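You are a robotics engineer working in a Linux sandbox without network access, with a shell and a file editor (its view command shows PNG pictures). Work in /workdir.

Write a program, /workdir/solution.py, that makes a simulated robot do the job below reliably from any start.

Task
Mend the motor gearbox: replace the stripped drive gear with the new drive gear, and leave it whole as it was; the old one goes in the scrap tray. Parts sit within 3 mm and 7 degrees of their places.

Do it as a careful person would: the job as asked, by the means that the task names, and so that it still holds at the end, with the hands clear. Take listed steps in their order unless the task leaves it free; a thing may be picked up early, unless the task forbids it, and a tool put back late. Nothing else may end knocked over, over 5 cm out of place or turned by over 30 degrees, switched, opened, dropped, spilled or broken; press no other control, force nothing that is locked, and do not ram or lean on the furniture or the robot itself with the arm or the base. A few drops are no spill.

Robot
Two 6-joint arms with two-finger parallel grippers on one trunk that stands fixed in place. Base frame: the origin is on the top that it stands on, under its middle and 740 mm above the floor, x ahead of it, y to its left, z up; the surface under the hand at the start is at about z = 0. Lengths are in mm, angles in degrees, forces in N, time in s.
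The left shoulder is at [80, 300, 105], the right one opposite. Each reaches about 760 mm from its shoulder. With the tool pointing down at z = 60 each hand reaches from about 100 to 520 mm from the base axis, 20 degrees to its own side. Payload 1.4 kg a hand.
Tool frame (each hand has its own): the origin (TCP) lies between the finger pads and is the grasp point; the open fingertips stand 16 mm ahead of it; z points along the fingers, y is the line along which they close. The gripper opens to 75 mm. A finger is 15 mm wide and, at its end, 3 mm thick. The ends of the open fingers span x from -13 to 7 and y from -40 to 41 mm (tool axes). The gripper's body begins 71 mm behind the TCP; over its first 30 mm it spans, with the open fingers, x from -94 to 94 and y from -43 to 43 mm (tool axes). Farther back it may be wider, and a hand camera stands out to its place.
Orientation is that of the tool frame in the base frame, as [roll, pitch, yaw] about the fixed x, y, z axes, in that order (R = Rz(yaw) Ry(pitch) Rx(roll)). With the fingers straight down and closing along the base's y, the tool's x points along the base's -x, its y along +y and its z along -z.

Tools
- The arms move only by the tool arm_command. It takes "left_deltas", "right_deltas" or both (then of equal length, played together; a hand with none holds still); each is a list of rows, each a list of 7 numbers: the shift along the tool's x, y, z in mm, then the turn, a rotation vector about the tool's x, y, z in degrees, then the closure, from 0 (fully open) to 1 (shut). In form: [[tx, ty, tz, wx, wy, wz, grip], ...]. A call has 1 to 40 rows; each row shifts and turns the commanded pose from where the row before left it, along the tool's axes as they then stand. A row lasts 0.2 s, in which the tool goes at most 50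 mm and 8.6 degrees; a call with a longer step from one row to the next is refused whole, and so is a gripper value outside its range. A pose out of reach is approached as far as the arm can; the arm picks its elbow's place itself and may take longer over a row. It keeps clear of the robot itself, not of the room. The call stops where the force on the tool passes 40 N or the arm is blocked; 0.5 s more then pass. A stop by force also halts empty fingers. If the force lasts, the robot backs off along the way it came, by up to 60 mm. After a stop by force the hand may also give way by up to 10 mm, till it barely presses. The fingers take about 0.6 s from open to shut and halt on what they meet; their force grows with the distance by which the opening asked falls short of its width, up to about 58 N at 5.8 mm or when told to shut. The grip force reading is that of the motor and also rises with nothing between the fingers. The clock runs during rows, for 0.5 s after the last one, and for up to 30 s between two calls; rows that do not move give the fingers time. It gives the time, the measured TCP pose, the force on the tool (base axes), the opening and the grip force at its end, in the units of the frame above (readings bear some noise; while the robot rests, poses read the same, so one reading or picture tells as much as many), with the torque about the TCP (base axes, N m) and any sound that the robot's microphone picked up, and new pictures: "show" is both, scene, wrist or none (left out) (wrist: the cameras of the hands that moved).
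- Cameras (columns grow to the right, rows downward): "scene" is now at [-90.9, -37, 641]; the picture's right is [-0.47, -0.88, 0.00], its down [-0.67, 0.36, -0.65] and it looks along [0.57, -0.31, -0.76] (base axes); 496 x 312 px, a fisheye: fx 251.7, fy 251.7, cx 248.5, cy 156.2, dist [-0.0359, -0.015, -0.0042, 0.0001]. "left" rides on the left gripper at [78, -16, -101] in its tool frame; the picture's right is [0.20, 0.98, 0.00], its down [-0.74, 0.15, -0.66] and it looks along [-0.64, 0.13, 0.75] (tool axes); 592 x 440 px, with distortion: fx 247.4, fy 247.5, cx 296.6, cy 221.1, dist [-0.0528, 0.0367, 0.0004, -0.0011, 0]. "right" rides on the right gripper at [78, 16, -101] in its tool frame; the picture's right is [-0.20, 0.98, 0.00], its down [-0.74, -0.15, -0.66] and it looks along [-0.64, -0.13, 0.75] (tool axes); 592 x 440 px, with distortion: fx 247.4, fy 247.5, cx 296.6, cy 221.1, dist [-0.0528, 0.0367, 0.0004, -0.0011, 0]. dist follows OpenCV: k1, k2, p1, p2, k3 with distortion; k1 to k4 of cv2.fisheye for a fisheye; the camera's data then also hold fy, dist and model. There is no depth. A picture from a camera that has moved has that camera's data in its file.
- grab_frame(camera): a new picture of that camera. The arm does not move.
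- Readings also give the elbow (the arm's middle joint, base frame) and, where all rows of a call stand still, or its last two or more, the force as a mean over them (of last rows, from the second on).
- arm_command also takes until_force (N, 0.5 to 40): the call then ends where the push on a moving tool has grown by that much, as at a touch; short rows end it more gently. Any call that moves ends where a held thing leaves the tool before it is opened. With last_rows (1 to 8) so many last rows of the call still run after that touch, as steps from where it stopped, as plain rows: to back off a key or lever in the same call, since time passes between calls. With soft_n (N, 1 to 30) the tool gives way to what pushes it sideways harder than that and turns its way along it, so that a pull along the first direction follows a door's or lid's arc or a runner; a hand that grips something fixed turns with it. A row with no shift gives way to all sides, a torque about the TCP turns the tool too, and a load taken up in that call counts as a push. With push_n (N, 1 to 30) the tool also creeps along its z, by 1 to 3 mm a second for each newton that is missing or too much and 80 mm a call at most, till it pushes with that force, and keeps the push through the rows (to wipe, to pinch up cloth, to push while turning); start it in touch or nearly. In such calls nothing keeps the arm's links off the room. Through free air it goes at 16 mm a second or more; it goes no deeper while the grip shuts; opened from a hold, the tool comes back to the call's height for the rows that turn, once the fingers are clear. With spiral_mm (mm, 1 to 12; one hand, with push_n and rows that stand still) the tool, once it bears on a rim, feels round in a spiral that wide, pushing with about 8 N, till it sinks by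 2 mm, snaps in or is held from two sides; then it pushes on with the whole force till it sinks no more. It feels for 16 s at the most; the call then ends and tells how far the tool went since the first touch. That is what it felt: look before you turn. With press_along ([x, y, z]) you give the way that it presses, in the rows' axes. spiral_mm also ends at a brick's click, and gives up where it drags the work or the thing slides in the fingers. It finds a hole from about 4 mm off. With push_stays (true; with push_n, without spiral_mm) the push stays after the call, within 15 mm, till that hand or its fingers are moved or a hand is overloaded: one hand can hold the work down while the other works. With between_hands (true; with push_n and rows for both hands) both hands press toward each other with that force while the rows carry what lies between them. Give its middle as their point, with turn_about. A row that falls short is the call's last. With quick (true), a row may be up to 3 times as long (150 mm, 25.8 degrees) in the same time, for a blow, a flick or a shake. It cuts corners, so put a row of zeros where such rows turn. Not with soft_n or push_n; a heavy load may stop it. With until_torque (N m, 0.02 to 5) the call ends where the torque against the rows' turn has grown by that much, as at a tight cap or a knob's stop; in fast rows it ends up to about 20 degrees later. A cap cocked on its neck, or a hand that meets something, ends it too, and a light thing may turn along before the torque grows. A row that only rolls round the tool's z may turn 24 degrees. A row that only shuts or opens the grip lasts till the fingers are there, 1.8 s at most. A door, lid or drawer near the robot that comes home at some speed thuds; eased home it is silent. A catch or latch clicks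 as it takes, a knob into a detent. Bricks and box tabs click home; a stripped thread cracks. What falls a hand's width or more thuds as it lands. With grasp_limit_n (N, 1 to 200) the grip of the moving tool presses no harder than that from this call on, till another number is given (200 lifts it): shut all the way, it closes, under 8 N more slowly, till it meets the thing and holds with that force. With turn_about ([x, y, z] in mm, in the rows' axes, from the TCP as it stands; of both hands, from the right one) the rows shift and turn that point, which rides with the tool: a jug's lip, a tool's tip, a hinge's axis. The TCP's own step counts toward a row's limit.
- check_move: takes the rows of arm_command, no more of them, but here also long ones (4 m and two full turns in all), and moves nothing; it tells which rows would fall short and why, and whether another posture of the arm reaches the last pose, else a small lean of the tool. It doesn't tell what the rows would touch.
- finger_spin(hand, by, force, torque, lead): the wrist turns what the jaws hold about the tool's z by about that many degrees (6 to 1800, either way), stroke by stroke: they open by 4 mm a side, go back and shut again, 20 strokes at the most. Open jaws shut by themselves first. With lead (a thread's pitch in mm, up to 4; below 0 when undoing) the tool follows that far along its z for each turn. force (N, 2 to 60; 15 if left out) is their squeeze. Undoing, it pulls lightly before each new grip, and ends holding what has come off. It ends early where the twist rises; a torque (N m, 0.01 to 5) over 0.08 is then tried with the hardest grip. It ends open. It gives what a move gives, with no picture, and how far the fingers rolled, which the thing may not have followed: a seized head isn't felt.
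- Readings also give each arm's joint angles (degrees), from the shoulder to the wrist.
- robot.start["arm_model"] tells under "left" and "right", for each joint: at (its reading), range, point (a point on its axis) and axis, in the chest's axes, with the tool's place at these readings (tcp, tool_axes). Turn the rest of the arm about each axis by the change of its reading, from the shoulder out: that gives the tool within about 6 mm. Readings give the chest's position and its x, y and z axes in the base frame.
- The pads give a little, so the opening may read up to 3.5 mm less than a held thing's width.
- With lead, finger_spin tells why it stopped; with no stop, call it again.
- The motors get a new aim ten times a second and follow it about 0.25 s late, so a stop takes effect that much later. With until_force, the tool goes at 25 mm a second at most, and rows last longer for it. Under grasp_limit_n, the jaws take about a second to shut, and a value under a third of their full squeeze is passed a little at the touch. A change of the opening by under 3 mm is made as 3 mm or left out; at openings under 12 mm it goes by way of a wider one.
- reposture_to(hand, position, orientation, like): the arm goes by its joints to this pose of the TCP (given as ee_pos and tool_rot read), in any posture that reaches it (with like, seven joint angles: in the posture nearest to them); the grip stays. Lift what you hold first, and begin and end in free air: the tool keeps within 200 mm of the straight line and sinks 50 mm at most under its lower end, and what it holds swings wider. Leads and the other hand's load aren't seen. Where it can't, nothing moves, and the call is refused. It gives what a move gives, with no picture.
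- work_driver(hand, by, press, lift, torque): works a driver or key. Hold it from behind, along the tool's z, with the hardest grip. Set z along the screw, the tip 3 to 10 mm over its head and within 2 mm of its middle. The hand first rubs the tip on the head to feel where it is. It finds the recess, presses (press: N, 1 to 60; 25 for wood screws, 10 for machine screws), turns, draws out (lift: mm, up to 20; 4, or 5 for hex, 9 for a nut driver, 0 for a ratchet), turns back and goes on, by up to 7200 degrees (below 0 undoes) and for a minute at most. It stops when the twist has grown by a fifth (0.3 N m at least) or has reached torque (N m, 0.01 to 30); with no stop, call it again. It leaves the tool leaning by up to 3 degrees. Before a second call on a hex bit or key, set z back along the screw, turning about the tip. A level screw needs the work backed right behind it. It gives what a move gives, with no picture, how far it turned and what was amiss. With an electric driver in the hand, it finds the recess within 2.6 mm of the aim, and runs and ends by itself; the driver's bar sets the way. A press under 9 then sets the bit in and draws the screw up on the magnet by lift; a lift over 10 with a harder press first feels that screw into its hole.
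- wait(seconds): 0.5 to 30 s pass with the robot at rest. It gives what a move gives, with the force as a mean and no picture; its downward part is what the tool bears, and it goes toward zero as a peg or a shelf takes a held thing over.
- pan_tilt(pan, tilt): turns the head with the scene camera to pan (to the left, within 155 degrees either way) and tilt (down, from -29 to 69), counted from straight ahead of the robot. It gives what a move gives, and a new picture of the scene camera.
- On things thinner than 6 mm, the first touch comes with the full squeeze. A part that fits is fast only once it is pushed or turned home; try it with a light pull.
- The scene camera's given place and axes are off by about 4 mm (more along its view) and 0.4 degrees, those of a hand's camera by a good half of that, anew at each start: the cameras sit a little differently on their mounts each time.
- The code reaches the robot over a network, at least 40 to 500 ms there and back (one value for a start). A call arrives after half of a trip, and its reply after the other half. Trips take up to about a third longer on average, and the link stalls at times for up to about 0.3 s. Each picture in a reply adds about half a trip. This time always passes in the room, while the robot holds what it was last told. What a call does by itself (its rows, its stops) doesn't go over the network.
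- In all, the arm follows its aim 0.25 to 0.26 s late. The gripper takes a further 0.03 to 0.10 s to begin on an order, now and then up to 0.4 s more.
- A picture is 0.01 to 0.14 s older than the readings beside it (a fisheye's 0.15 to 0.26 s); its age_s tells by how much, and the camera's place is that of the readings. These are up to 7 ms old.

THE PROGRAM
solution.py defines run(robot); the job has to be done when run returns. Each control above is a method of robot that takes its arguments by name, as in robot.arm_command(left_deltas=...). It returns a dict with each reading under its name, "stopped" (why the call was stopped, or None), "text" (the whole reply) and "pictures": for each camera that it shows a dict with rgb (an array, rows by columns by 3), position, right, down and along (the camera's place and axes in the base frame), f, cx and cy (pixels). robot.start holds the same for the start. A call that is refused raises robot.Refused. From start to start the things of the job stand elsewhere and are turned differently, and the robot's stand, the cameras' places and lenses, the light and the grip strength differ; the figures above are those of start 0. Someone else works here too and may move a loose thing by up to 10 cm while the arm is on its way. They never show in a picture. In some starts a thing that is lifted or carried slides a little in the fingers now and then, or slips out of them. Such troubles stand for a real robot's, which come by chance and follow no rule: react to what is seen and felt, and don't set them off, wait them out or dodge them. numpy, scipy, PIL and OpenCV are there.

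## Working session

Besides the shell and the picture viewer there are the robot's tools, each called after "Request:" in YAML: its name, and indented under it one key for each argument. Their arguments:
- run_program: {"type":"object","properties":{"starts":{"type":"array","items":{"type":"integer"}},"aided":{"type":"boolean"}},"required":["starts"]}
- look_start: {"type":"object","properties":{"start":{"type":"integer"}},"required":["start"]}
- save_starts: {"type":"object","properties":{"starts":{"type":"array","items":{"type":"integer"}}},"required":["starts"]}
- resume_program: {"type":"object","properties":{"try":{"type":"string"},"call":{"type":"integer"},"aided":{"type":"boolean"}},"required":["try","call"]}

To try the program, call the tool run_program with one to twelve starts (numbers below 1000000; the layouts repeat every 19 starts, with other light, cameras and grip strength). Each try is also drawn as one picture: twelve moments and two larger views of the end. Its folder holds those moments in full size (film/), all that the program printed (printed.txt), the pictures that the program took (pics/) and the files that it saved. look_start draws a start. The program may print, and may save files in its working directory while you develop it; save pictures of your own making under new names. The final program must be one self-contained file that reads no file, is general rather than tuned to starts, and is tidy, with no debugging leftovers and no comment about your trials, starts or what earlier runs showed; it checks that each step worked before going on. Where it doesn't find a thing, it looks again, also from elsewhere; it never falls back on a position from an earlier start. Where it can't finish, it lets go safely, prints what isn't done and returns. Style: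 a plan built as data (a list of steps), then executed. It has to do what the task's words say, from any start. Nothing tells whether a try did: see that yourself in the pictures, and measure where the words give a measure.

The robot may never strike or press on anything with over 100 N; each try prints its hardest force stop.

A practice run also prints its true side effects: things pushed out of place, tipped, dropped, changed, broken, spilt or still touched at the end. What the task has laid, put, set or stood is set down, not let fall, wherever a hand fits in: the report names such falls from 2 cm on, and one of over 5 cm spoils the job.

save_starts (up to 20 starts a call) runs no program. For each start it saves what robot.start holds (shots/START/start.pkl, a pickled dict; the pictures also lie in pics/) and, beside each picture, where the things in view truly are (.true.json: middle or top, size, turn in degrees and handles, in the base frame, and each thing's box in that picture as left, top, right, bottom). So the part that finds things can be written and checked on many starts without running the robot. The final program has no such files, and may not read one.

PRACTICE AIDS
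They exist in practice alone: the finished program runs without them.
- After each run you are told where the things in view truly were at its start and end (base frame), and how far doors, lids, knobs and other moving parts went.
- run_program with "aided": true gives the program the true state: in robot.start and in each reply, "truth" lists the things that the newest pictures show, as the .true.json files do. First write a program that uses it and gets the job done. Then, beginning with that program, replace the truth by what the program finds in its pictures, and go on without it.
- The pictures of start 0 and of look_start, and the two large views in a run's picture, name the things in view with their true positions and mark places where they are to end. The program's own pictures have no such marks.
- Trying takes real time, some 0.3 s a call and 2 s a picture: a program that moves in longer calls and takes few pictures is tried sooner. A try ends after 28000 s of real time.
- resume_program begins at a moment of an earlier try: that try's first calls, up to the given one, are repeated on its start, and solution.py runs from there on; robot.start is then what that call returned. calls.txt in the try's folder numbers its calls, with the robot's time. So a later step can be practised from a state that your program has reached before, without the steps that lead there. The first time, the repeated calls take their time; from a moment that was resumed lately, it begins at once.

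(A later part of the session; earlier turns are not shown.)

```bash
cd /workdir; cat src/f_arm.py src/g_bench.py
```

```text
# ----------------------------------------------------------------------------- arms

class Mishap(Exception):
    """Something did not go as planned."""


FINGER = np.array([(-50.9, 2.2, -35), (-17.8, 0, 2.2), (-5.3, 0, 16), (5.1, 0, 16),  # its outline, y from the pad
                   (5.7, 2.6, 16.2), (5.9, 7.4, -11.4), (6.1, 20.5, -43)])
FINGER_HULLS = (np.array([(-17.8, 0, 2.2), (-5.3, 0, 16), (5.7, 0, 16), (5.7, 2.6, 16.2), (-5.3, 2.6, 16),
                          (5.9, 7.4, -11.4), (5.9, 0, -11.4), (-30, 0, -11.4), (-30, 3, -11.4)]),
                np.array([(5.9, 7.4, -11.4), (5.9, 0, -11.4), (-30, 0, -11.4), (-30, 3, -11.4),
                          (6.3, 26, -56), (6.3, 0, -56), (-66, 0, -56), (-66, 6, -56)]))
PALM = np.array([(x, y, z) for x in (-70, 14) for y in (-70, 70) for z in (-140, -50)], float)
FINGER_BALLS = np.array([(4, 1.5, 14.5, 4.5), (-4, 1.5, 14.5, 4.5), (2, 3, 2, 7), (-14, 2, 2, 6),
                         (1, 5, -14, 10), (-13, 4, -14, 9), (-28, 3, -14, 8), (-4, 10, -35, 16), (-25, 8, -35, 14),
                         (-45, 4, -35, 12), (-6, 13, -56, 20), (-30, 11, -56, 18), (-56, 7, -56, 17)])
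BODY_BALLS = np.array([*((x, y, -64, 18) for x in (-60, -40, -20, 0) for y in (-32, 0, 32)),
                       *((x, y, -86, 25) for x in (-79, -53, -27, 0) for y in (-28, 0, 28)),
                       (-44, 0, -125, 55), (-44, 0, -175, 55), (25, 0, -103, 24), (50, 0, -102, 28)])
WRIST = (-45, 0, -165)  # in the tool's frame
FULL_WIDTH = 75.0
JOINTS = [0, 1, 3, 4, 5, 6]
OFFSET_DOUBT = (0.6, 0.7, 0.7, 2.5, 2.2, 2.2)  # degrees between the motors' readings and the links
SLACK_DOUBT = np.array((0.18, 0.12, 0.15, 0.2, 0.2, 0.2))  # and the part of that which comes and goes
SLACK_TRAVEL = np.array((0.6, 15, 15, 15, 1, 1))  # degrees of a joint's motion in which its slack changes
FRICTION = (0.16, 0.41, 0.5, 0.38, 0.25, 0.25)  # degrees by which a joint trails its command
SMALL_TIPS = np.arange(0, 8, 0.5)  # degrees by which a pose may be missed at the end of a joint's range
STIFFNESS = np.array((80, 80, 80, 10, 10, 10))  # N m a radian


class Arm:
    """One arm: where its tool truly is, and how to get it to a true pose in spite of its soft joints."""

    def __init__(self, robot, side, belief):
        self.robot, self.side, self.belief = robot, side, belief
        model, chest = robot.start["arm_model"][side], np.array(robot.start["chest position"])
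        self.rest, self.limits = np.array(model["at"])[JOINTS], np.array(model["range"])[JOINTS]
        self.points, self.axes = np.array(model["point"])[JOINTS] + chest, unit(np.array(model["axis"])[JOINTS])
        self.tip = frame(model["tcp"] + chest, Rotation.from_matrix(np.array(model["tool_axes"]).T).as_matrix())
        self.outward = 1 if side == "left" else -1
        self.mount = frame((78, -16 * self.outward, -99.5), turn((0, 0, 90 - 11.72 * self.outward)) @ turn((-41.05, 0, 0)))
        self.offsets, self.shift = belief.add(OFFSET_DOUBT), belief.add((3, 3, 3))
        self.tilt, self.reach, self.slack = belief.add((0.6, 0.6)), belief.add((1, 1, 1)), belief.add(SLACK_DOUBT)
        self.servo = Belief()
        self.friction, self.droop, self.load = (self.servo.add(doubt) for doubt in ([0.1] * 6, [0.15] * 6, [0.0]))
        self.servo.mean[self.friction] = FRICTION
        self.joints, self.opening, self.held = None, FULL_WIDTH, None
        self.note(robot.start)
        self.aim = self.reading
        self.lever = self.chain(self.joints)[1][:3]

    def chain(self, joints):
        """The tool's pose at these joint angles, and its motion for a degree of each."""
        pose, points, axes = np.eye(4), np.empty((6, 3)), np.empty((6, 3))
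        for i, (point, axis) in enumerate(zip(self.points, self.axes)):
            points[i], axes[i] = pose[:3, :3] @ point + pose[:3, 3], pose[:3, :3] @ axis
            rotation = turn(axis * (joints[i] - self.rest[i]))
            pose = pose @ frame(point - rotation @ point, rotation)
        pose = pose @ self.tip
        return pose, np.vstack([np.radians(np.cross(axes, pose[:3, 3] - points)).T, axes.T])

    def solve(self, pose, joints):
        """The joint angles of a pose, from near `joints`; None where there are none."""
        scale = np.array((1, 1, 1, 3, 3, 3))
        for _ in range(25):
            reached, motion = self.chain(joints)
            miss, motion = scale * gap_between(reached, pose), scale[:, None] * motion
            if np.linalg.norm(miss) < 0.01:
                return joints
            step = np.linalg.solve(motion.T @ motion + 0.003 * np.eye(6), motion.T @ miss)
            joints = joints + step * min(1, 25 / np.abs(step).max())
        return None

    def errors(self, state):
        """What takes the readings to the truth: joint offsets, a frame before the arm and one after it."""
        tilt = nudge(np.r_[0, 0, 0, state[self.tilt], 0])
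        foot = frame(self.tip[:3, 3] + state[self.shift] - self.lever @ state[self.offsets])
        return state[self.offsets] + state[self.slack], foot @ tilt @ frame(-self.tip[:3, 3]), frame(state[self.reach])

    def pose(self, state=None, joints=None):
        offsets, before, after = self.errors(self.belief.mean if state is None else state)
        return before @ self.chain((self.joints if joints is None else joints) + offsets)[0] @ after

    def blocks(self):
        return np.r_[self.offsets, self.shift, self.tilt, self.reach, self.slack]

    def joints_for(self, pose, near=None, margin=1.0, tips=(0,)):
        """The readings at which the tool truly has this pose, tipped outward by the first of `tips` that will do."""
        course = self.polar(pose[:3, 3])[0]
        if near is None:
            swing = self.polar(carry(pose, WRIST))[0]
            wrist = turn((0, 0, -swing)) @ pose[:3, :3] @ tool_axes(0, 90).T
            pitch, yaw, roll = Rotation.from_matrix(wrist).as_euler("YXZ", degrees=True)
            near = np.array((0, 15, 100, 65 + pitch, 90, 0)) + self.outward * np.array((-swing, 0, 0, 0, yaw, roll))
        offsets, before, after = self.errors(self.belief.mean)
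        for tip in tips:
            tipped = frame(pose[:3, 3], turn(-tip * bearing(course + 90)) @ pose[:3, :3])
            joints = self.solve(inverse(before) @ tipped @ inverse(after), near + offsets)
            if joints is not None and (np.abs(joints - offsets - self.limits.mean(axis=1))
                                       < np.ptp(self.limits, axis=1) / 2 - margin).all():
                return joints - offsets
        return None

    def polar(self, point):
        """A point's heading from the arm's foot, and its distance."""
        away = point[:2] - self.points[0, :2]
        return heading(away), float(np.linalg.norm(away))

    def note(self, reply):
        side, before = self.side, self.joints
        self.reading = frame(reply[f"{side}_ee_pos"],
                             Rotation.from_euler("xyz", reply[f"{side}_tool_rot"], degrees=True).as_matrix())
        rough = np.array(reply[f"{side}_joint angles"])[JOINTS]
        fine = self.solve(self.reading, rough)
        self.joints = rough if fine is None else fine
        self.width, self.force = reply[f"{side}_grip_width"], np.array(reply[f"{side}_contact_force"])
        self.picture = reply["pictures"].get(side)
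        if before is not None:
            self.belief.fade(self.slack, 0.97 * np.exp(-np.abs(self.joints - before) / SLACK_TRAVEL), SLACK_DOUBT)

    def send(self, aims, look):
        """Plays commanded poses, one to a row."""
        closure = float(np.clip(1 - self.opening / FULL_WIDTH, 0, 1))
        for first in range(0, len(aims), 40):
            rows = []
            for aim in aims[first:first + 40]:
                step = inverse(self.aim) @ aim
                rows.append([*step[:3, 3].tolist(), *turn_of(step[:3, :3]).tolist(), closure])
                self.aim = aim
            show = "wrist" if look and first + 40 >= len(aims) else "none"
            reply = self.robot.arm_command(**{f"{self.side}_deltas": rows}, show=show)
            self.note(reply)
            if reply["stopped"] or "out of reach" in reply["text"]:
                self.aim = self.reading
                raise Mishap(f"the {self.side} hand was stopped: {reply['stopped'] or 'out of reach'}")

    def bear(self, weight):
        """From now on the hand bears about this weight."""
        self.servo.fade(self.load, 0.0, 0.2 * weight)
        self.servo.mean[self.load] = weight

    def lead(self, joints, lean):
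        """How far each joint's command must lead it, for a unit of each of the servo's figures."""
        give = self.chain(joints)[1][2] * np.degrees(np.degrees(1e-3)) / STIFFNESS
        return np.c_[np.diag(lean), np.eye(6), give]

    def command(self, joints, lean, press=0.0):
        lead = self.lead(joints, lean)
        return joints + lead @ self.servo.mean - lead[:, -1] * press

    def through(self, poses):
        """The joint angles from here through these true poses."""
        path = [self.joints]
        for pose in poses:
            path.append(self.joints_for(pose, path[-1], tips=SMALL_TIPS))
            if path[-1] is None:
                raise Mishap(f"the {self.side} hand cannot reach {pose[:3, 3].round()}")

    def play(self, rows, press=None, look=True):
        """Goes through joint angles, one to a row, pressing down by `press` newtons in each."""
        aims, lean, start = [], np.zeros(6), self.joints
        for before, joints, push in zip([start, *rows], rows, np.broadcast_to(0 if press is None else press, len(rows))):
            lean = np.clip(lean + (joints - before) / 0.1, -1, 1)
            aims.append(self.chain(self.command(joints, lean, push))[0])
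        self.send(aims, look)
        if press is None:
            self.servo.blur(self.droop, 0.06 + 0.015 * np.minimum(np.abs(rows[-1] - start), 10))
            self.servo.observe(self.lead(rows[-1], lean), self.command(rows[-1], lean) - self.joints,
                               np.where(np.abs(lean) > 0.9, 0.13, 0.5))

    def follow(self, path, pace=35.0, press=None, look=True):
        """Follows a path of joint angles, easing in and out; it ends pressing down by `press` newtons."""
        poses = [self.chain(joints)[0] for joints in path]
        ends = np.cumsum([0, *(span(a, b) for a, b in zip(poses, poses[1:]))])
        marks = [0.0]
        while marks[-1] < ends[-1]:
            done, left = marks[-1], ends[-1] - marks[-1]
            marks.append(done + min(pace, 5 + 0.8 * done, 1.2 + 0.45 * left))
        if press:
            press, marks = np.r_[np.zeros(len(marks) - 1), press / 2, press], marks + 2 * marks[-1:]
        self.play(np.array([np.interp(marks[1:], ends, column) for column in path.T]).T, press, look)

    def go(self, goal, **options):
        """Takes the tool straight to a true pose."""
        start = self.pose()
        shares = np.linspace(0, 1, 2 + int(span(start, goal) / 8))[1:]
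        self.follow(self.through([toward(start, goal, share) for share in shares]), **options)

    def balls(self, width):
        """Balls that hold the hand with some room to spare: their middles in the tool's frame, and their radii."""
        fingers = [(FINGER_BALLS + (0, width / 2, 0, 0)) * (1, side, 1, 1) for side in (1, -1)]
        return np.vstack([*fingers, BODY_BALLS, (*carry(self.mount, (0, 0, -10)), 36)])

    def grip(self, width, look=True):
        """Lets the joints go slack where they are, then opens or shuts the fingers."""
        self.opening = width
        self.send([self.chain(self.command(self.joints, np.zeros(6)))[0]] * 4, look)

    def snap(self):
        """A picture from where the hand now rests."""
        if self.picture is None:
            self.picture = self.robot.grab_frame(camera=self.side)["pictures"][self.side]
        return self.picture

    def view(self):
        back = inverse(self.mount)
        hulls = [(hull + (0, self.width / 2, 0)) * (1, side, 1) for hull in FINGER_HULLS for side in (1, -1)]
        return View(self.snap(), self.eye(), [ConvexHull(carry(back, hull)).equations - (0, 0, 0, 1.2) for hull in [*hulls, PALM]])

    def eye(self, state=None):
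        return self.pose(state) @ self.mount

    def find_mount(self, rng):
        """Finds how the camera sits on the hand from the outline of the open fingers."""
        view, points, runs, lines = View(self.snap(), self.eye()), [], [], []
        for side in (1, -1):
            corners = (FINGER + (0, self.width / 2, 0)) * (1, side, 1)
            for start, end in zip(corners, corners[1:]):
                count = 2 + int(np.linalg.norm(end - start) / 3)
                points += [start + (end - start) * (i + 0.5) / count for i in range(count)]
                runs += [(start - end) * side / count] * count
                lines += [len(lines)] * count
        steps, lines = np.tile((0.5, 0, 0), (len(lines), 1)), np.array(lines)

        def see(poses):
            return Edges(view, carry(poses[0], points), runs @ poses[0][:3, :3].T, steps, 0 * lines, lines)

        def place(values):
            return [inverse(self.mount @ nudge(values))]

        mean, cov = np.zeros(6), np.diag((2.5, 2.5, 2.5, 0.25, 0.25, 0.25)) ** 2
        fit = max((refine(view, see, place, mean, cov, search(view, see, place, mean, cov, rng)) for _ in range(2)),
                  key=lambda fit: fit.found[0])
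        if fit.found[0] > 0.65:
            self.mount = self.mount @ nudge(fit.values)
        return fit.found[0] > 0.65


class Head:
    """The scene camera."""
    held = None

    def __init__(self, robot, belief):
        self.robot, self.belief, self.picture = robot, belief, robot.start["pictures"]["scene"]
        self.block = belief.add((4, 4, 6, 0.4, 0.4, 0.4))

    def aim_at(self, point):
        away = np.asarray(point) - self.picture["position"]
        tilt = np.degrees(np.arctan2(-away[2], np.hypot(*away[:2])))
        self.picture = self.robot.pan_tilt(pan=heading(away), tilt=float(min(tilt, 68)))["pictures"]["scene"]
        self.picture = self.robot.grab_frame(camera="scene")["pictures"]["scene"]

    def blocks(self):
        return self.block

    def eye(self, state=None):
        axes = Rotation.from_matrix(np.array([self.picture[key] for key in ("right", "down", "along")]).T)
        state = self.belief.mean if state is None else state
        return frame(self.picture["position"], axes.as_matrix()) @ nudge(state[self.block])

    def view(self):
        return View(self.picture, self.eye())


# ----------------------------------------------------------------------------- the bench as it is seen

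SLIDE_DOUBT = (4, 0.5, 4, 5, 5, 1)  # of a part that has slid in the fingers
ENOUGH = 40  # pixels of edge from which a thing can be judged
SURE = 0.45  # the share of them that must be borne out for a new place to be believed
THERE = 0.3  # and the share below which a thing has gone from its old place


class Lost(Mishap):
    """A thing is not where it was believed to be."""

    def __init__(self, thing):
        super().__init__(f"the {thing.name} is not where it was")
        self.thing = thing


class Bench:
    """The arms, the head and the things, kept up to date by every picture."""

    def __init__(self, robot):
        self.belief, self.rng = Belief(), np.random.default_rng(0)
        self.arms = [Arm(robot, side, self.belief) for side in ("left", "right")]
        self.head = Head(robot, self.belief)
        self.things = {name: Thing(name, self.belief) for name in SHAPES}
        self.seen = {}
        case, board, spares = (self.things[name] for name in ("case", "board", "spares"))
        self.things["rest"].put(board, frame((7.7, 62.3, 0)), flat(2))
        for name in PARTS:
            self.mount(self.things[name], spares if name == "new gear" else case)

    def mount(self, part, parent):
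        """Takes a part to be in its socket."""
        doubt = {"armature": (0.3, 0.3, 0.1, 0.5, 0.5, 0.02), "cover": flat(0.4, 0.7), "coil": flat(1.2)}
        part.put(parent, frame(SOCKETS[part.name, parent.name].place), doubt.get(part.name, flat(0.4)))

    def known(self):
        return [thing for thing in self.things.values() if thing.known()]

    def fit(self, camera, view, things):
        """Fits the camera's and the things' places to a picture, within their doubts."""
        chosen = np.unique(np.concatenate([camera.blocks(), *(thing.blocks() for thing in things)]))
        shapes = [thing.shape for thing in things]

        def place(values):
            state = self.belief.mean.copy()
            state[chosen] = values
            back = inverse(camera.eye(state))
            return [back @ thing.pose(state) for thing in things]

        def see(poses):
            return sight(view, shapes, poses)

        mean, cov = self.belief.part(chosen)
        return chosen, refine(view, see, place, mean, cov, search(view, see, place, mean, cov, self.rng))

    def in_view(self, camera, view):
        back = inverse(camera.eye())
        outlines = {thing: carry(back @ thing.pose(), thing.outline) for thing in self.known()}
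        return [thing for thing, points in outlines.items()
                if (view.inside(view.project(points), -30) & (points[:, 2] > 20)).any()]

    def look(self, camera):
        """Corrects the belief by a picture, allowing for things that were nudged or have slid."""
        view, held = camera.view(), camera.held
        if held:
            held.put(camera, held.seat, held.doubt, held.pivot)
        things, self.seen = self.in_view(camera, view), {}
        if not things:
            return
        chosen, fit = self.fit(camera, view, things)
        for i in np.argsort(-fit.shown):
            thing, cov = things[i], self.belief.cov.copy()
            loose = not thing.socket() and thing.name != "rest"
            if fit.shown[i] > ENOUGH and (thing is held or loose and fit.found[i] < 0.6):
                self.belief.blur(thing.block, SLIDE_DOUBT if thing is held else flat(6, 4))
                other = self.fit(camera, view, things)[1]
                if other.found[i] > max(fit.found[i] + 0.1, SURE) and other.score() > fit.score():
                    fit = other
                else:
                    self.belief.cov = cov
        self.seen = {thing: found for thing, shown, found in zip(things, fit.shown, fit.found) if shown > ENOUGH}
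        present = [thing for thing in things if self.seen.get(thing, 1) > THERE]
        if present and len(present) < len(things):
            chosen, fit = self.fit(camera, view, present)
        if present and fit.found @ fit.shown > SURE * fit.shown.sum():
            slid = held and self.belief.cov[held.block[0], held.block[0]] > held.doubt[0] ** 2 + 1
            self.belief.learn(chosen, fit.values, fit.cov)
            if slid:
                held.put(camera, inverse(camera.pose()) @ held.pose(), held.doubt, held.pivot)
        return fit

    def expect(self, *things):
        """Makes sure that the last picture does not speak against these things."""
        for thing in things:
            if self.seen.get(thing, 1) < THERE:
                raise Lost(thing)

    def floors(self, points):
        """For each point, the thing on whose floor it lies (None for the table), and that floor's height."""
        under, heights = np.full(len(points), None), np.zeros(len(points))
        for name, (height, *half) in FLOORS.items():
            thing = self.things[name]
            if thing.known():
                on = (np.abs(carry(inverse(thing.pose()), points)[:, :2]) < half).all(axis=1)
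                under[on], heights[on] = thing, height
        return under, heights

    def guesses(self, camera, view, thing, centre, reach):
        """The places within `reach` (along x and y) of `centre` where the picture is most like the thing."""
        back, guesses = inverse(camera.eye()), []
        cell = 0.2 * np.linalg.norm(carry(back, centre))
        gap = np.clip(0.5 * np.abs(thing.outline[:, :2]).max() / cell * 0.1 * view.focal[0], 2.5, 5)
        steps = np.linspace(-cell / 2, cell / 2, int(0.2 * view.focal[0] / gap * 1.5))
        shifts = np.stack(np.meshgrid(steps, steps, [0]), axis=-1).reshape(-1, 3)
        counts = np.ceil(np.asarray(reach) * 2 / cell)
        axes = [(np.arange(count) - (count - 1) / 2) * cell for count in counts]
        twists = np.c_[back[:3, :3].T, np.zeros((3, 3))]
        for middle in centre * (1, 1, 0) + np.stack(np.meshgrid(*axes, [0]), axis=-1).reshape(-1, 3):
            thing.seat = None
            under, heights = self.floors(middle + shifts)
            if thing.name not in PARTS:
                under[:], heights[:] = None, 0
            for floor, height in set(zip(under, heights)):
                for stance in stances(thing):
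                    pose = shifted(stance, middle + UP * height)
                    thing.parent, thing.seat = floor, inverse(pose_of(floor)) @ pose
                    group = [other for other in self.known() if thing in other.lineage()]
                    bodies = group + [floor] * (floor is not None)
                    edges = sight(view, [body.shape for body in bodies], [back @ body.pose() for body in bodies], len(group))
                    weight = edges.length * np.clip(np.linalg.norm(edges.step, axis=1), 0, 0.5)
                    if weight.sum() > 6:
                        chosen = self.rng.choice(len(weight), 120, p=weight / weight.sum())
                        moves = edges.motion(np.tile(twists, (len(bodies), 1, 1)))[chosen] @ shifts[under == floor].T
                        scores = edges.likeness(view, moves.transpose(2, 0, 1), gap, chosen).mean(axis=1)
                        guesses.append((scores.max() * weight.sum() ** 0.25, floor,
                                        shifted(pose, shifts[under == floor][scores.argmax()])))
        return sorted(guesses, key=lambda guess: -guess[0])[:6]

    def locate(self, camera, thing, centre, reach):
        """Searches a picture for a thing whose place is not known. Tells whether it was found."""
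        view, trials = camera.view(), []
        thing.put(None, None, flat(8, 6))
        for _, floor, pose in self.guesses(camera, view, thing, np.asarray(centre, float), reach):
            thing.put(floor, inverse(pose_of(floor)) @ pose, flat(8, 6))
            things = self.in_view(camera, view)
            mine = np.array([thing in other.lineage() for other in things])
            if mine.any():
                fit = self.fit(camera, view, things)[1]
                trials.append((fit.shown[mine] @ (fit.found[mine] - SURE), floor, thing.seat))
        score, floor, seat = max(trials, key=lambda trial: trial[0], default=(0, None, None))
        thing.put(floor, seat if score > 5 else None, flat(8, 6))
        if thing.known():
            self.look(camera)
        return thing.known()


def stances(thing):
    """The ways in which a thing may stand, a few degrees apart."""
    period = {"tray": 90, "cover": 360}.get(thing.name, 1 if thing.name in PARTS else 360)
    return [upright(0, 0, yaw) for yaw in range(0, period, 10)]
```

```bash
cd /workdir; cat src/h_search.py src/i_plan.py
```

```text
# ----------------------------------------------------------------------------- the search for a missing thing

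TILE = 80  # pixels within which a thing's look is taken to stay the same


@dataclass
class Lead:
    """A pose that a missing thing may have, with what the pictures say of it."""
    pose: np.ndarray
    shown: np.ndarray  # for each picture, the pixels of edge that it should show
    found: np.ndarray  # and the share of them that it bears out

    def score(self):
        return np.sqrt(self.shown) @ (self.found - 0.35)


class Search:
    """Goes through the pictures taken since a thing went missing, and keeps the best leads."""

    def __init__(self, bench, thing):
        self.bench, self.thing, self.views, self.leads = bench, thing, [], []
        riders = [other for other in bench.things.values() if thing in other.lineage()[:-1] and other.seat is not None]
        self.shapes = [other.shape for other in [thing, *riders]]
        self.seats = [np.eye(4), *(other.seat_on(thing) for other in riders)]
        self.middle = frame(UP * thing.height / 2)
        spin = 15 if thing.name == "cover" else 0.02
        self.doubt = (6, 6, 6, 15, 15, spin) if thing.name in STANCES else flat(8, 6)

    def attitudes(self):
        """The poses, a few degrees apart, in which the thing's middle may be over a point of a level face."""
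        if self.thing.name not in STANCES:
            return [upright(0, 0, yaw) for yaw in range(0, 90 if self.thing.name == "tray" else 360, 10)]
        poses, step = [], 15 if self.thing.height > 100 else 30
        for stance in STANCES[self.thing.name]:
            poses += [upright(0, 0, yaw) @ stance.pose() for yaw in range(0, stance.period or 1, step)]
            if not stance.period and self.thing.height < 20:
                poses += [frame(UP * 0.7 * self.thing.radius, turn(42 * bearing(yaw))) @ stance.pose()
                          for yaw in range(0, 360, 60)]
        return [shifted(pose, (pose @ self.middle)[:3, 3] * (-1, -1, 0)) for pose in poses]

    def grounds(self):
        """Points all over each face that the thing may rest on, with the thing to which that face belongs."""
        (x0, x1), (y0, y1) = TABLE
        points = np.stack(np.meshgrid(np.arange(x0, x1, 2.0), np.arange(y0, y1, 2.0), [0.0]), axis=-1).reshape(-1, 3)
        free = np.ones(len(points), bool)
        faces = [*FLOORS.items(), ("case", (64, 45, 32))] if self.thing.name in STANCES else []
        for name, (height, *half) in faces:
            floor = self.bench.things[name]
            if floor.known():
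                on = (np.abs(carry(inverse(floor.pose()), points)[:, :2]) < half).all(axis=1)
                free &= ~on
                yield floor, points[on] + UP * height
        yield None, points[free]

    def guesses(self, view):
        """The poses at which a picture looks most like the thing."""
        back, attitudes, guesses = inverse(view.eye), self.attitudes(), []
        size = min(self.thing.radius, 40)
        for floor, points in self.grounds():
            local = carry(back, points + UP * min(size, self.thing.height / 2))
            pixels, distance = view.project(local), np.linalg.norm(local, axis=1)
            gaps = np.clip(size * view.focal[0] / distance / 6, 2, 5).round()
            kept = np.flatnonzero((local[:, 2] > 0.3 * distance) & (distance < 1.9 * view.eye[2, 3]) & view.inside(pixels))
            kept = kept[np.unique(pixels[kept] // (0.8 * gaps[kept, None]) @ (1, 1000), return_index=True)[1]]
            kept = kept[~view.hides(local[kept])]
            tiles = pixels[kept] // TILE @ (1, 1000)
            under = [(floor.shape, back @ floor.pose())] if floor else []
            for tile in set(tiles):
                spots, gap = points[kept[tiles == tile]], np.median(gaps[kept[tiles == tile]]).round()
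                guesses.append(max((self.best_spot(view, under, attitude, spots, gap) for attitude in attitudes),
                                   key=lambda guess: guess[0]))
        return [pose for _, pose in sorted(guesses, key=lambda guess: -guess[0])[:8]]

    def best_spot(self, view, under, attitude, spots, gap):
        """Of some spots near one another, the one at which the picture is most like the thing in this attitude."""
        back, centre = inverse(view.eye), spots.mean(axis=0)
        edges = self.see(view, under, back @ shifted(attitude, centre))
        weight = edges.length * np.clip(np.linalg.norm(edges.step, axis=1), 0, 0.5)
        if weight.sum() < 4:
            return -1.0, attitude
        chosen = self.bench.rng.choice(len(weight), 80, p=weight / weight.sum())
        moves = edges.slopes[chosen] @ (back[:3, :3] @ (spots - centre).T)
        scores = edges.likeness(view, moves.transpose(2, 0, 1), gap, chosen).mean(axis=1)
        return scores.max() * min(weight.sum(), 60) ** 0.25, shifted(attitude, spots[scores.argmax()])

    def see(self, view, scene, pose):
        bodies = [(shape, pose @ seat) for shape, seat in zip(self.shapes, self.seats)] + scene
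        edges = sight(view, *zip(*bodies), len(self.shapes))
        edges.body[:] = 0
        return edges

    def judge(self, pose):
        """Fits the thing, from near a pose, to the nearest pictures that have it in view."""
        point, results = carry(pose @ self.middle, (0, 0, 0)), []
        places = {view: carry(inverse(view.eye), point) for view in self.views}
        views = sorted((view for view, place in places.items() if place[2] > 30 and view.inside(view.project(place), 0)),
                       key=lambda view: np.linalg.norm(places[view]))
        mean, cov = np.zeros(6), np.diag(np.square(self.doubt))

        def moved(values):
            return pose @ self.middle @ nudge(values) @ inverse(self.middle)

        for view in views[:4]:
            def place(values):
                return [inverse(view.eye) @ moved(values)]

            def see(poses):
                return self.see(view, view.scene, poses[0])

            fit = refine(view, see, place, mean, cov, search(view, see, place, mean, cov, self.bench.rng))
            results.append(fit.weakest)
            mean, cov = fit.values, 2 * fit.cov + np.diag(np.minimum(self.doubt, 1.5) ** 2)
        return Lead(moved(mean), *np.reshape(results, (-1, 2)).T)

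    def plausible(self, pose):
        """Does the thing at this pose rest on something, and not sink into it?"""
        points = carry(pose, self.thing.outline)
        gaps = [points[:, 2].min()]
        for other in self.bench.known():
            local = carry(inverse(other.pose()), points)
            gaps += [solid.distance(local).min() for solid in other.shape]
        return -5 < gaps[0] and -4.5 < min(gaps) < 7

    def twins(self, pose):
        """The poses in which the thing looks much the same."""
        turns = {"cover": 180 * np.eye(3), "ratchet": [(180, 0, 0)]}.get(self.thing.name, [])
        return [pose @ self.middle @ frame(rotation=turn(by)) @ inverse(self.middle) for by in turns]

    def add(self, view, hints=()):
        self.views.append(view)
        leads = [self.judge(pose) for pose in [*hints, *(lead.pose for lead in self.leads), *self.guesses(view)]]
        if leads:
            leads += [self.judge(pose) for pose in self.twins(max(leads, key=Lead.score).pose)]
        self.leads = []
        for lead in sorted(leads, key=Lead.score, reverse=True):
            if self.plausible(lead.pose) and all(np.linalg.norm(((lead.pose - other.pose) @ self.middle)[:3, 3]) > 15 for other in self.leads):
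                self.leads.append(lead)
        del self.leads[4:]


# ----------------------------------------------------------------------------- grasps, places and routes

ROOM = 12  # mm kept between a travelling hand and anything else
MARGINS = (10, 5, 0)  # mm to spare where a hand works: the most that can be had is taken
JAW_GAP = 18  # mm by which the open fingers are wider than a part
COURSES = (0, 15, -15, 30, -30, 50, -50, 70, -70, 90, -90)  # of the fingers, from straight away from the arm's foot


def parking(arm):
    """Where a hand waits: up, drawn in and off the middle of the table. A wall stands to the right."""
    course = 45 if arm.side == "left" else 0
    return frame(np.r_[arm.points[0, :2], 235] + 230 * bearing(course), tool_axes(course, 58))


def grasp_of(part, course, pitch):
    """The tool's pose in a part's frame that has its axis between the pads, with the fingers along `course`."""
    axes = tool_axes(course, pitch)
    place = -axes @ (1, 0, 14)
    place[2] = PARTS[part.name].toe - (axes @ (5.7, 0, 16))[2]
    return frame(place, axes)


def rise_of(part, parent):
    """How far the hand goes straight down to, and up from, a part on this parent."""
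    socket = socket_of(part, parent)
    return max(30, part.height - PARTS[part.name].toe + 15, socket.stops[0] + 10 - socket.place[2] if socket else 0)


def placed(balls, poses):
    """All the balls at all the poses."""
    return np.vstack([np.c_[carry(pose, balls[:, :3]), balls[:, 3]] for pose in poses])


def body_of(part):
    """Points all over a part, as balls in its frame."""
    points = np.vstack([part.outline * (share, share, 1) for share in (1, 0.5)])
    return np.c_[points, np.zeros(len(points))]


class Planner:
    """Chooses among the ways of doing a thing one that is within reach and clear of all that is known."""

    def __init__(self, bench):
        self.bench = bench

    def room(self, arm, balls, without=None, floor=-1.0):
        """The least gap between an arm's balls and what stands higher than `floor`, but for the thing `without`."""
        middles, radii = balls[:, :3], balls[:, 3]
        gaps = [solid.distance(middles) - 10 for solid in ROBOT] + ([middles[:, 2]] if floor < 0 else [])
        for pose in (parking(other) for other in self.bench.arms if other is not arm):
            gaps.append(PARKED_ARM.distance(carry(inverse(upright(*pose[:2, 3], course_of(pose))), middles)))
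        for thing in self.bench.known():
            if thing is not without and not isinstance(thing.parent, Arm):
                pose = thing.pose()
                local = carry(inverse(pose), middles)
                gaps += [solid.distance(local) for solid in thing.shape if carry(pose, UP * solid.z1)[2] > floor]
        return (np.min(gaps, axis=0) - radii).min()

    def suits(self, arm, part, parent, pose, grasp, margin):
        """Can the open hand go straight down to the part at this pose, and up again?"""
        poses = [above(pose @ grasp, height) for height in np.linspace(0, rise_of(part, parent), 5)]
        balls = placed(arm.balls(min(PARTS[part.name].width + JAW_GAP, FULL_WIDTH)), poses)
        return (arm.polar(pose[:3, 3])[1] > 160 + 4 * margin and self.room(arm, balls, part, pose[2, 3] + 1) > margin - 3
                and arm.joints_for(poses[-1], margin=1 + 0.4 * margin, tips=(0, 4 - 0.4 * margin)) is not None
                and arm.joints_for(poses[0], margin=2 + 0.4 * margin) is not None)

    def grasps(self, arm, part, pitch, margin):
        """The grasps at this pitch by which an arm can take a part from where it is."""
        pose = part.pose()
        away = arm.polar(pose[:3, 3])[0] - heading(pose[:3, 0])
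        courses = away + np.array(COURSES) if PARTS[part.name].round else (0, 180)
        grasps = (grasp_of(part, course, pitch) for course in courses)
        return (grasp for grasp in grasps if self.suits(arm, part, part.parent, pose, grasp, margin))

    def spots(self, arm, part, parent):
        """Free places for a part on a thing's floor or on the table, in that thing's frame, the handiest first."""
        height, *half = FLOORS[parent.name] if parent else (0, 150, 500)
        counts = (np.array(half) - part.radius - 8) // 14
        spots = np.stack(np.meshgrid(*(14 * np.arange(-count, count + 1) for count in counts), [height]), axis=-1)
        spots = spots.reshape(-1, 3) + (0 if parent else (300, 0, 0))
        places = carry(pose_of(parent), spots)
        reaches = {other: np.linalg.norm(places[:, :2] - other.points[0, :2], axis=1) for other in self.bench.arms}
        if parent is None:
            costs = sum(np.abs(reach - 310) for reach in reaches.values())
        elif parent.name == "board":
            to_case = np.linalg.norm(places - self.bench.things["case"].pose()[:3, 3], axis=1)
            costs = np.abs(reaches[arm] - 290) + to_case * (0.5 if part.height < 20 else -0.3)
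        else:
            costs = np.linalg.norm(spots[:, :2], axis=1)
        for i in np.argsort(costs)[:250]:
            column = np.array([(*places[i] + UP * z, part.radius) for z in (5, part.height)])
            if self.room(arm, column, part, places[i, 2] + 1) > 14:
                yield spots[i]

    def seats(self, arm, part, grasp, parent, margin):
        """The places on `parent` at which an arm can set down a part that it holds by this grasp."""
        socket, base = socket_of(part, parent), pose_of(parent)
        as_it_was = socket and parent.name == "case" and part.name != "new gear"
        for spot in [np.array(socket.place)] if socket else self.spots(arm, part, parent):
            away = arm.polar(carry(base, spot))[0] - heading(base[:3, 0]) - course_of(grasp)
            for yaw in [0] if as_it_was else away + np.array(COURSES if socket else COURSES[:5]):
                seat = upright(*spot[:2], yaw, spot[2])
                if self.suits(arm, part, parent, base @ seat, grasp, margin):
                    yield seat

    def ways(self, part, target):
        """The ways to bring a part to its target, or else to the table: (arm, grasp, parent, seat), the best first."""
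        arms = sorted(self.bench.arms, key=lambda arm: arm.polar(part.pose()[:3, 3])[1])
        for parent, margin in product((target, None), MARGINS):
            if isinstance(part.parent, Arm):
                holds = [(part.parent, inverse(part.pose()) @ part.parent.pose())]
            else:
                holds = ((arm, grasp) for pitch in PARTS[part.name].pitches for arm in arms
                         for grasp in islice(self.grasps(arm, part, pitch, margin), None if socket_of(part, parent) else 1))
            for arm, grasp in holds:
                for seat in self.seats(arm, part, grasp, parent, margin):
                    yield arm, grasp, parent, seat

    def load(self, arm):
        """Balls, in the tool's frame, that hold the hand and what it carries."""
        balls = [arm.balls(width) for width in (arm.width, min(arm.opening, FULL_WIDTH) or arm.width)]
        if arm.held:
            balls.append(placed(body_of(arm.held), [inverse(arm.pose()) @ arm.held.pose()]))
        return np.vstack(balls)

    @staticmethod
    def raised(arm, pose, height):
        """Joint angles that have the tool over this pose at `height` or more, tipped if need be."""
        course, reach = arm.polar(pose[:3, 3])
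        lift = max(0, height - pose[2, 3])
        outward = bearing(course) * np.clip(220 - reach, 0, lift)
        return arm.joints_for(shifted(pose, UP * lift + outward), tips=range(0, 46, 3))

    def route(self, arm, goal):
        """Joint angles along the lowest clear way to a pose."""
        end, balls, routes = arm.joints_for(goal, tips=SMALL_TIPS), self.load(arm), []
        if end is None:
            raise Mishap(f"the {arm.side} hand cannot reach {goal[:3, 3].round()}")
        at_ends = self.room(arm, placed(balls, [arm.pose(), goal]))
        for height in range(int(min(arm.pose()[2, 3], goal[2, 3])), 275, 15):
            knots = [arm.joints, self.raised(arm, arm.pose(), height), self.raised(arm, goal, height), end]
            if all(knot is not None for knot in knots):
                path = np.vstack([np.linspace(a, b, 2 + int(np.abs(b - a).max() / 1.5)) for a, b in zip(knots, knots[1:])])
                routes.append((self.room(arm, placed(balls, [arm.pose(joints=joints) for joints in path])), path))
                if routes[-1][0] > min(2 * ROOM, at_ends - 1):
                    break
        room, path = max(routes, key=lambda route: route[0], default=(-np.inf, None))
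        if room < min(3, at_ends - 3):
            raise Mishap(f"the {arm.side} hand has no clear way to {goal[:3, 3].round()}")
        return path

    def vantage(self, arm, point, aside=0):
        """A clear pose from which the hand's camera sees a point from above, or None."""
        course = arm.polar(point)[0] + aside
        for pitch, height in ((85, 130), (78, 170), (70, 200), (58, 235)):
            pose = frame(UP * height, tool_axes(course, pitch))
            eye = carry(pose, arm.mount[:3, 3])
            back = (eye[2] - point[2]) / np.tan(np.radians(pitch - 24)) + eye @ bearing(course)
            for more in (0, -40, 40, -80, 80, 140, 200):
                other = shifted(pose, point * (1, 1, 0) - bearing(course) * (back + more))
                if (arm.polar(other[:3, 3])[1] > 170 and arm.joints_for(other, margin=3) is not None
                        and self.room(arm, placed(self.load(arm), [other])) > 2 * ROOM):
                    return other
        return None
```

```bash
cd /workdir; cat src/j_skill.py src/k_run.py; cat dev/main.py dev/dbg.py dev/mk.sh dev/vz.py dev/ed.py
```

```text
# ----------------------------------------------------------------------------- skills

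HELD_DOUBT = (0.7, 0.4, 0.6, 0.6, 0.8, 0.4)  # along the fingers' course, across it and up; and about these
WORK_AREA = ((320, 60, 0), (170, 450))  # the middle of the table's part within reach, and half its size


class Worker:
    """What the robot can do with the things on the bench. Each skill checks its outcome and raises Mishap."""

    def __init__(self, robot):
        self.bench = Bench(robot)
        self.planner = Planner(self.bench)
        self.ceilings = {}  # for a hand down at its work, the height at which it is free again
        self.parked = set()

    def look(self, arm, *expected):
        self.bench.look(arm)
        self.bench.expect(*(thing for each in expected if each for thing in each.lineage()))

    def leave(self, arm):
        """Takes a hand straight up from its work."""
        for _ in range(3):
            short = self.ceilings.get(arm, 0) - arm.pose()[2, 3]
            if short > 4:
                arm.go(above(arm.pose(), short), pace=8 if arm.held else 15)
        self.ceilings.pop(arm, None)

    def park(self, arm):
        if arm not in self.parked:
            self.leave(arm)
            arm.follow(self.planner.route(arm, parking(arm)), look=False)
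            self.parked.add(arm)

    def travel(self, arm, goal):
        for other in self.bench.arms:
            if other is not arm:
                self.park(other)
        self.leave(arm)
        self.parked.discard(arm)
        arm.follow(self.planner.route(arm, goal), pace=20 if arm.held else 35)

    def settle(self, arm, aim, within, *expected, pace=12):
        """Brings the tool to a pose that each new picture may correct."""
        for _ in range(4):
            if span(arm.pose(), aim()) < 4 * within and np.linalg.norm(gap_between(arm.pose(), aim())[:3]) < within:
                break
            arm.go(aim(), pace=pace)
            self.look(arm, *expected)

    def begin(self):
        for arm in self.bench.arms:
            arm.find_mount(self.bench.rng)
        for arm in self.bench.arms:
            self.park(arm)
        self.bench.head.aim_at(WORK_AREA[0])

    def end(self):
        for arm in self.bench.arms:
            self.park(arm)

    def find(self, thing):
        """Looks for a thing with the head, then with the hands from several sides."""
        bench = self.bench
        centre, reach = (thing.last_seen, (130, 130)) if thing.last_seen is not None else WORK_AREA
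        if not bench.locate(bench.head, thing, centre, reach):
            raise Mishap(f"the {thing.name} was not found")

    def survey(self, thing):
        """Looks at a thing from close by, which also tells how the arm's readings are off."""
        point = carry(thing.pose(), UP * thing.height / 2)
        arm = min(self.bench.arms, key=lambda arm: arm.polar(point)[1])
        for aside in (20, -20):
            goal = self.planner.vantage(arm, point, aside)
            if goal is not None:
                self.travel(arm, goal)
                self.look(arm, thing)

    def take(self, arm, part, grasp):
        """Grips a part and lifts it clear."""
        parent, spec = part.parent, PARTS[part.name]
        rise = rise_of(part, parent)

        def aim(height=0.0):
            return above(part.pose() @ grasp, height)

        arm.opening = spec.width + JAW_GAP
        self.travel(arm, aim(rise))
        self.look(arm, part)
        self.settle(arm, lambda: aim(rise), 3, part)
        self.ceilings[arm] = aim(rise)[2, 3]
        self.settle(arm, aim, 1.3, part)
        arm.grip(0)
        if not -3.5 < arm.width - spec.width < 2.5:
            arm.grip(spec.width + JAW_GAP, look=False)
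            raise Lost(part)
        pivot = upright(0, 0, course_of(grasp), spec.toe + 4)
        seat = inverse(arm.pose()) @ part.pose()
        part.put(arm, shifted(seat, carry(seat, pivot[:3, 3]) * (0, -1, 0)), HELD_DOUBT, pivot)
        arm.held = part
        arm.bear(spec.weight)
        self.leave(arm)
        self.look(arm, part)

    def feel(self, arm, centre, radius):
        """Rubs the held part round on the rim that it rests on, pressing lightly, for it to sink in."""
        angles = np.arange(0, 541, 30)
        radii = radius * np.minimum(1, np.minimum(angles, 540 - angles) / 90)
        poses = [shifted(centre, size * bearing(angle)) for angle, size in zip(angles, radii)]
        arm.play(arm.through(poses)[1:], press=PARTS[arm.held.name].weight + 1.5)

    def lower(self, arm, aim, last):
        """Lowers the held part to a pose, feeling for the way where it is held up."""
        part = arm.held
        arm.go(aim(), pace=5, press=PARTS[part.name].weight + 1.5 if last else 0)
        for radius in (0, 2, 3, 4.5, 6, None):
            self.look(arm)
            high = arm.pose()[2, 3] - aim()[2, 3]
            if high < (1.8 if last else 2.5):
                return
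            if radius == 0:
                arm.go(aim(), pace=5, press=PARTS[part.name].weight + 1.5)
            elif radius:
                self.feel(arm, above(aim(), high - 1), radius)
        raise Mishap(f"the {part.name} stays {high:.0f} mm high")

    def put(self, arm, parent, seat):
        """Sets the held part down, lets go and makes sure that it stays."""
        part = arm.held
        socket, spec = socket_of(part, parent), PARTS[part.name]
        stops = [stop - seat[2, 3] for stop in socket.stops] if socket else [8]
        rise = rise_of(part, parent)

        def aim(height):
            return above(pose_of(parent) @ seat, height) @ inverse(part.pose()) @ arm.pose()

        self.travel(arm, aim(rise))
        self.look(arm, parent, part)
        self.ceilings[arm] = aim(rise)[2, 3]
        self.settle(arm, lambda: aim(stops[0]), 0.9 if socket else 3, parent, part)
        for stop in stops[1:] + [0]:
            self.lower(arm, lambda: aim(stop), stop == 0)
        where = inverse(pose_of(parent)) @ part.pose()
        arm.bear(0)
        arm.grip(spec.width + JAW_GAP, look=False)
        arm.held = None
        if socket:
            self.bench.mount(part, parent)
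            part.seat = seat
        else:
            part.put(parent, upright(*where[:2, 3], heading(where[:3, 0]), seat[2, 3]), flat(1.2, 0 if spec.round else 1.5))
        self.leave(arm)
        self.look(arm, part)

    def move(self, part, target):
        """Takes a part to its target, by way of the table where no single grasp will do."""
        for _ in range(6):
            if part.parent is target:
                return
            way = next(self.planner.ways(part, target), None)
            if way is None:
                break
            arm, grasp, parent, seat = way
            if arm.held:
                self.put(arm, parent, seat)
            else:
                self.take(arm, part, grasp)
        raise Mishap(f"the {part.name} cannot be brought to the {target.name}")


# ----------------------------------------------------------------------------- the job

PLAN = [
    ("begin",),
    ("find", "case"), ("find", "board"), ("find", "spares"), ("find", "tray"),
    ("survey", "tray"), ("survey", "board"), ("survey", "case"),
    ("move", "coil", "board"),
    ("move", "armature", "rest"),
    ("move", "cover", "board"),
    ("move", "bearing", "board"),
    ("move", "ratchet", "board"),
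    ("move", "spacer", "board"),
    ("move", "old gear", "tray"),
    ("move", "new gear", "case"),
    ("move", "spacer", "case"),
    ("move", "ratchet", "case"),
    ("move", "bearing", "case"),
    ("move", "cover", "case"),
    ("move", "armature", "case"),
    ("move", "coil", "case"),
    ("end",),
]


def run(robot):
    worker = Worker(robot)
    for number, (skill, *names) in enumerate(PLAN):
        try:
            getattr(worker, skill)(*(worker.bench.things[name] for name in names))
        except Mishap as mishap:
            print(f"Stopped, as {mishap}. Not done:", "; ".join(" ".join(step) for step in PLAN[number:]))
            return
    print("Done.")
TN = {'case': 'drill gear case', 'board': 'strip-down board', 'spares': 'spares board', 'tray': 'scrap tray', 'coil': 'field coil', 'armature': 'armature', 'cover': 'gear cover',
      'bearing': 'ball bearing', 'ratchet': 'hammer ratchet', 'spacer': 'spindle spacer', 'old gear': 'stripped drive gear', 'new gear': 'drive gear'}
SPY = None
def pname(p): return getattr(p, 'name', getattr(p, 'side', None))
_look = Bench.look
def look(s, camera):
    t0 = time.process_time(); arm = isinstance(camera, Arm); before = camera.eye(); bp = camera.pose() if arm else before
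    fit = _look(s, camera)
    err = ''
    for t in SPY.last.get('truth', []):
        for k, v in TN.items():
            th = s.things[k]
            if v == t['name'] and th.known() and (th is camera.held or th is FOCUS[0] or th is FOCUS[1]):
                p = th.pose(); c = carry(p, UP * (th.height / 2 if k in PARTS else t['centre'][2]))
                err += ' %s%s t%s/%.1f' % (k, (c - t['centre']).round(1), t['tilt'], lean_of(p))
    say('LOOK', SPY.n, pname(camera) or 'head', '%.1fs' % (time.process_time() - t0), ' '.join('%s %.2f' % (t.name, f) for t, f in s.seen.items()), 'moved', gap_between(bp, camera.pose() if arm else camera.eye()).round(1),
        'held %s' % s.belief.mean[camera.held.block].round(1) if camera.held else '', 'ERR' + err if err else '')
    if fit is not None: cv2.imwrite('v%03d%s.jpg' % (SPY.n, '' if arm else 'h'), overlay(camera.picture, fit.edges, 2), [cv2.IMWRITE_JPEG_QUALITY, 70])
    keep('look', dict(n=SPY.n, side=pname(camera) or 'scene', pic={k: (cv2.imencode('.jpg', v, [cv2.IMWRITE_JPEG_QUALITY, 95])[1] if k == 'rgb' else v) for k, v in camera.picture.items()}, eye=camera.eye(), truth=dict(SPY.truth),
                      **(dict(mount=camera.mount, width=camera.width, joints=camera.joints) if arm else {}),
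                      things={t.name: (t.pose(), pname(t.parent)) for t in s.known()}))
    return fit
Bench.look = look
FOCUS = [None, None]
def traced(cls, name, after=None):
    f = getattr(cls, name)
    def g(s, *a, **k):
        label = [pname(x) if isinstance(x, (Thing, Arm)) else x for x in a if isinstance(x, (Thing, Arm, int, float, bool, str))]
        if name == 'take': FOCUS[:] = a[1], a[1].lineage()[0]
        if name == 'put': FOCUS[:] = a[0].held, a[1].lineage()[0] if a[1] else None
        say('>>', name, *label, '#%d' % SPY.n); t0 = time.process_time()
        try: r = f(s, *a, **k)
        except Mishap as m:
            say('!!', name, *label, m)
            if not getattr(m, 'told', 0): m.told = 1; print('#%d' % SPY.n, name, *label, '-', m)
            raise
        if after: say('<<', name, after(s, r, *a), '%.0fs' % (time.process_time() - t0))
        return r
    setattr(cls, name, g)
for n_ in ('move', 'take', 'put', 'find', 'survey', 'feel', 'park'): traced(Worker, n_)
traced(Worker, 'settle', lambda s, r, arm, aim, *a: gap_between(aim(), arm.pose()).round(1))
traced(Worker, 'lower', lambda s, r, arm, aim, *a: gap_between(aim(), arm.pose()).round(1))
traced(Bench, 'locate', lambda s, r, cam, th, *a: (r, th.pose()[:3, 3].round(), round(heading(th.pose()[:3, 0]))) if r else r)
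traced(Arm, 'find_mount', lambda s, r, *a: r)
_run = run
def run(robot):
    global SPY
    SPY = Spy(robot)
    _run(SPY)
    print('calls', SPY.n, 'time', SPY.last.get('time_s'), 'cpu %.0f' % time.process_time())
# ---- development only
import pickle, time, re
np.set_printoptions(suppress=True, linewidth=200, precision=2)
LOGF = None
def say(*a):
    with open('notes.txt', 'a') as f: print(*a, file=f)
def keep(tag, item):
    with open('log.pkl', 'ab') as f: pickle.dump((tag, item), f)
class Spy:
    def __init__(s, robot): s._r = robot; s.start = robot.start; s.Refused = robot.Refused; s.n = 0; s.last = robot.start; s.truth = {}; s._t(robot.start)
    def _t(s, r):
        for t in r.get('truth', []): s.truth[t['name']] = t
    def __getattr__(s, k):
        f = getattr(s._r, k)
        def call(**kw):
            r = f(**kw); s.n += 1; s.last = r; s._t(r)
            rows = kw.get('left_deltas') or kw.get('right_deltas') or []
            side = 'right' if 'right_deltas' in kw else 'left'
            say(f'  #{s.n} {k} {len(rows)}', {a: b for a, b in kw.items() if 'deltas' not in a and b != 'none'}, 't', r.get('time_s'), side, r.get(side + '_ee_pos'), 'F', r.get(side + '_contact_force'), 'w', r.get(side + '_grip_width'), r.get(side + '_grasp_force'), r.get('stopped') or '',
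                [l for l in r['text'].split('\n') if not re.match(r'(left|right)_|time_s|chest|head pan', l)][:6] if r.get('stopped') or 'reach' in r['text'] or 'sound' in r['text'] or 'spiral_mm' in kw else '')
            return r
        return call
def overlay(pic, edges, sc=2, flip=True):
    im = cv2.resize(np.ascontiguousarray(pic['rgb'][:, :, ::-1]), None, fx=sc, fy=sc, interpolation=cv2.INTER_CUBIC)
    miss = getattr(edges, 'miss', np.zeros(len(edges.pixels))); worth = getattr(edges, 'worth', np.ones(len(edges.pixels)))
    for p, m, w in zip(edges.pixels, miss, worth):
        c = (0, 255, 0) if abs(m) < 1 and w > 0.25 else (255, 0, 255)
        q = np.round((p + 0.5) * sc - 0.5).astype(int); k = 2 if sc >= 2 else 1
        if 0 <= q[0] < im.shape[1] and 0 <= q[1] < im.shape[0]: im[q[1]:q[1] + k, q[0]:q[0] + k] = c
    return np.ascontiguousarray(im[::-1, ::-1]) if flip and pic['model'] != 'fisheye' else im
#!/bin/bash
cd /workdir; cat src/[a-z]_*.py dev/dbg.py dev/${1:-main}.py > solution.py; python -m py_compile solution.py
import sys,os,glob
src=''.join(open(f).read() for f in sorted(glob.glob('/workdir/src/[a-z]_*.py')))+open('/workdir/dev/dbg.py').read()
exec(compile(src,'src','exec'))
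from ld import load
def campose(p):
    return frame(p['position'],Rotation.from_matrix(np.array([p['right'],p['down'],p['along']]).T).as_matrix())
def toolpose(r,side): return frame(r[side+'_ee_pos'],Rotation.from_euler('xyz',r[side+'_tool_rot'],degrees=True).as_matrix())
def tile(ims,cols,out):
    h=max(i.shape[0] for i in ims); w=max(i.shape[1] for i in ims)
    ims=[np.pad(i,((0,h-i.shape[0]),(0,w-i.shape[1]),(0,0))) for i in ims]
    while len(ims)%cols: ims.append(np.zeros_like(ims[0]))
    cv2.imwrite(out,np.vstack([np.hstack(ims[i:i+cols]) for i in range(0,len(ims),cols)]))
class Fake:
    def __init__(s,n): s.start=pickle.load(open(f'/workdir/shots/{n}/start.pkl','rb'))
def sub(f,a,b):
    f='/workdir/src/'+f; s=open(f).read(); assert s.count(a)==1,(f,a,s.count(a)); open(f,'w').write(s.replace(a,b))
def between(f,a,b,new):
    f='/workdir/src/'+f; s=open(f).read(); assert s.count(a)==1,(f,a,s.count(a)); i=s.index(a); j=s.index(b,i+1) if b else len(s); open(f,'w').write(s[:i]+new+s[j:])
```

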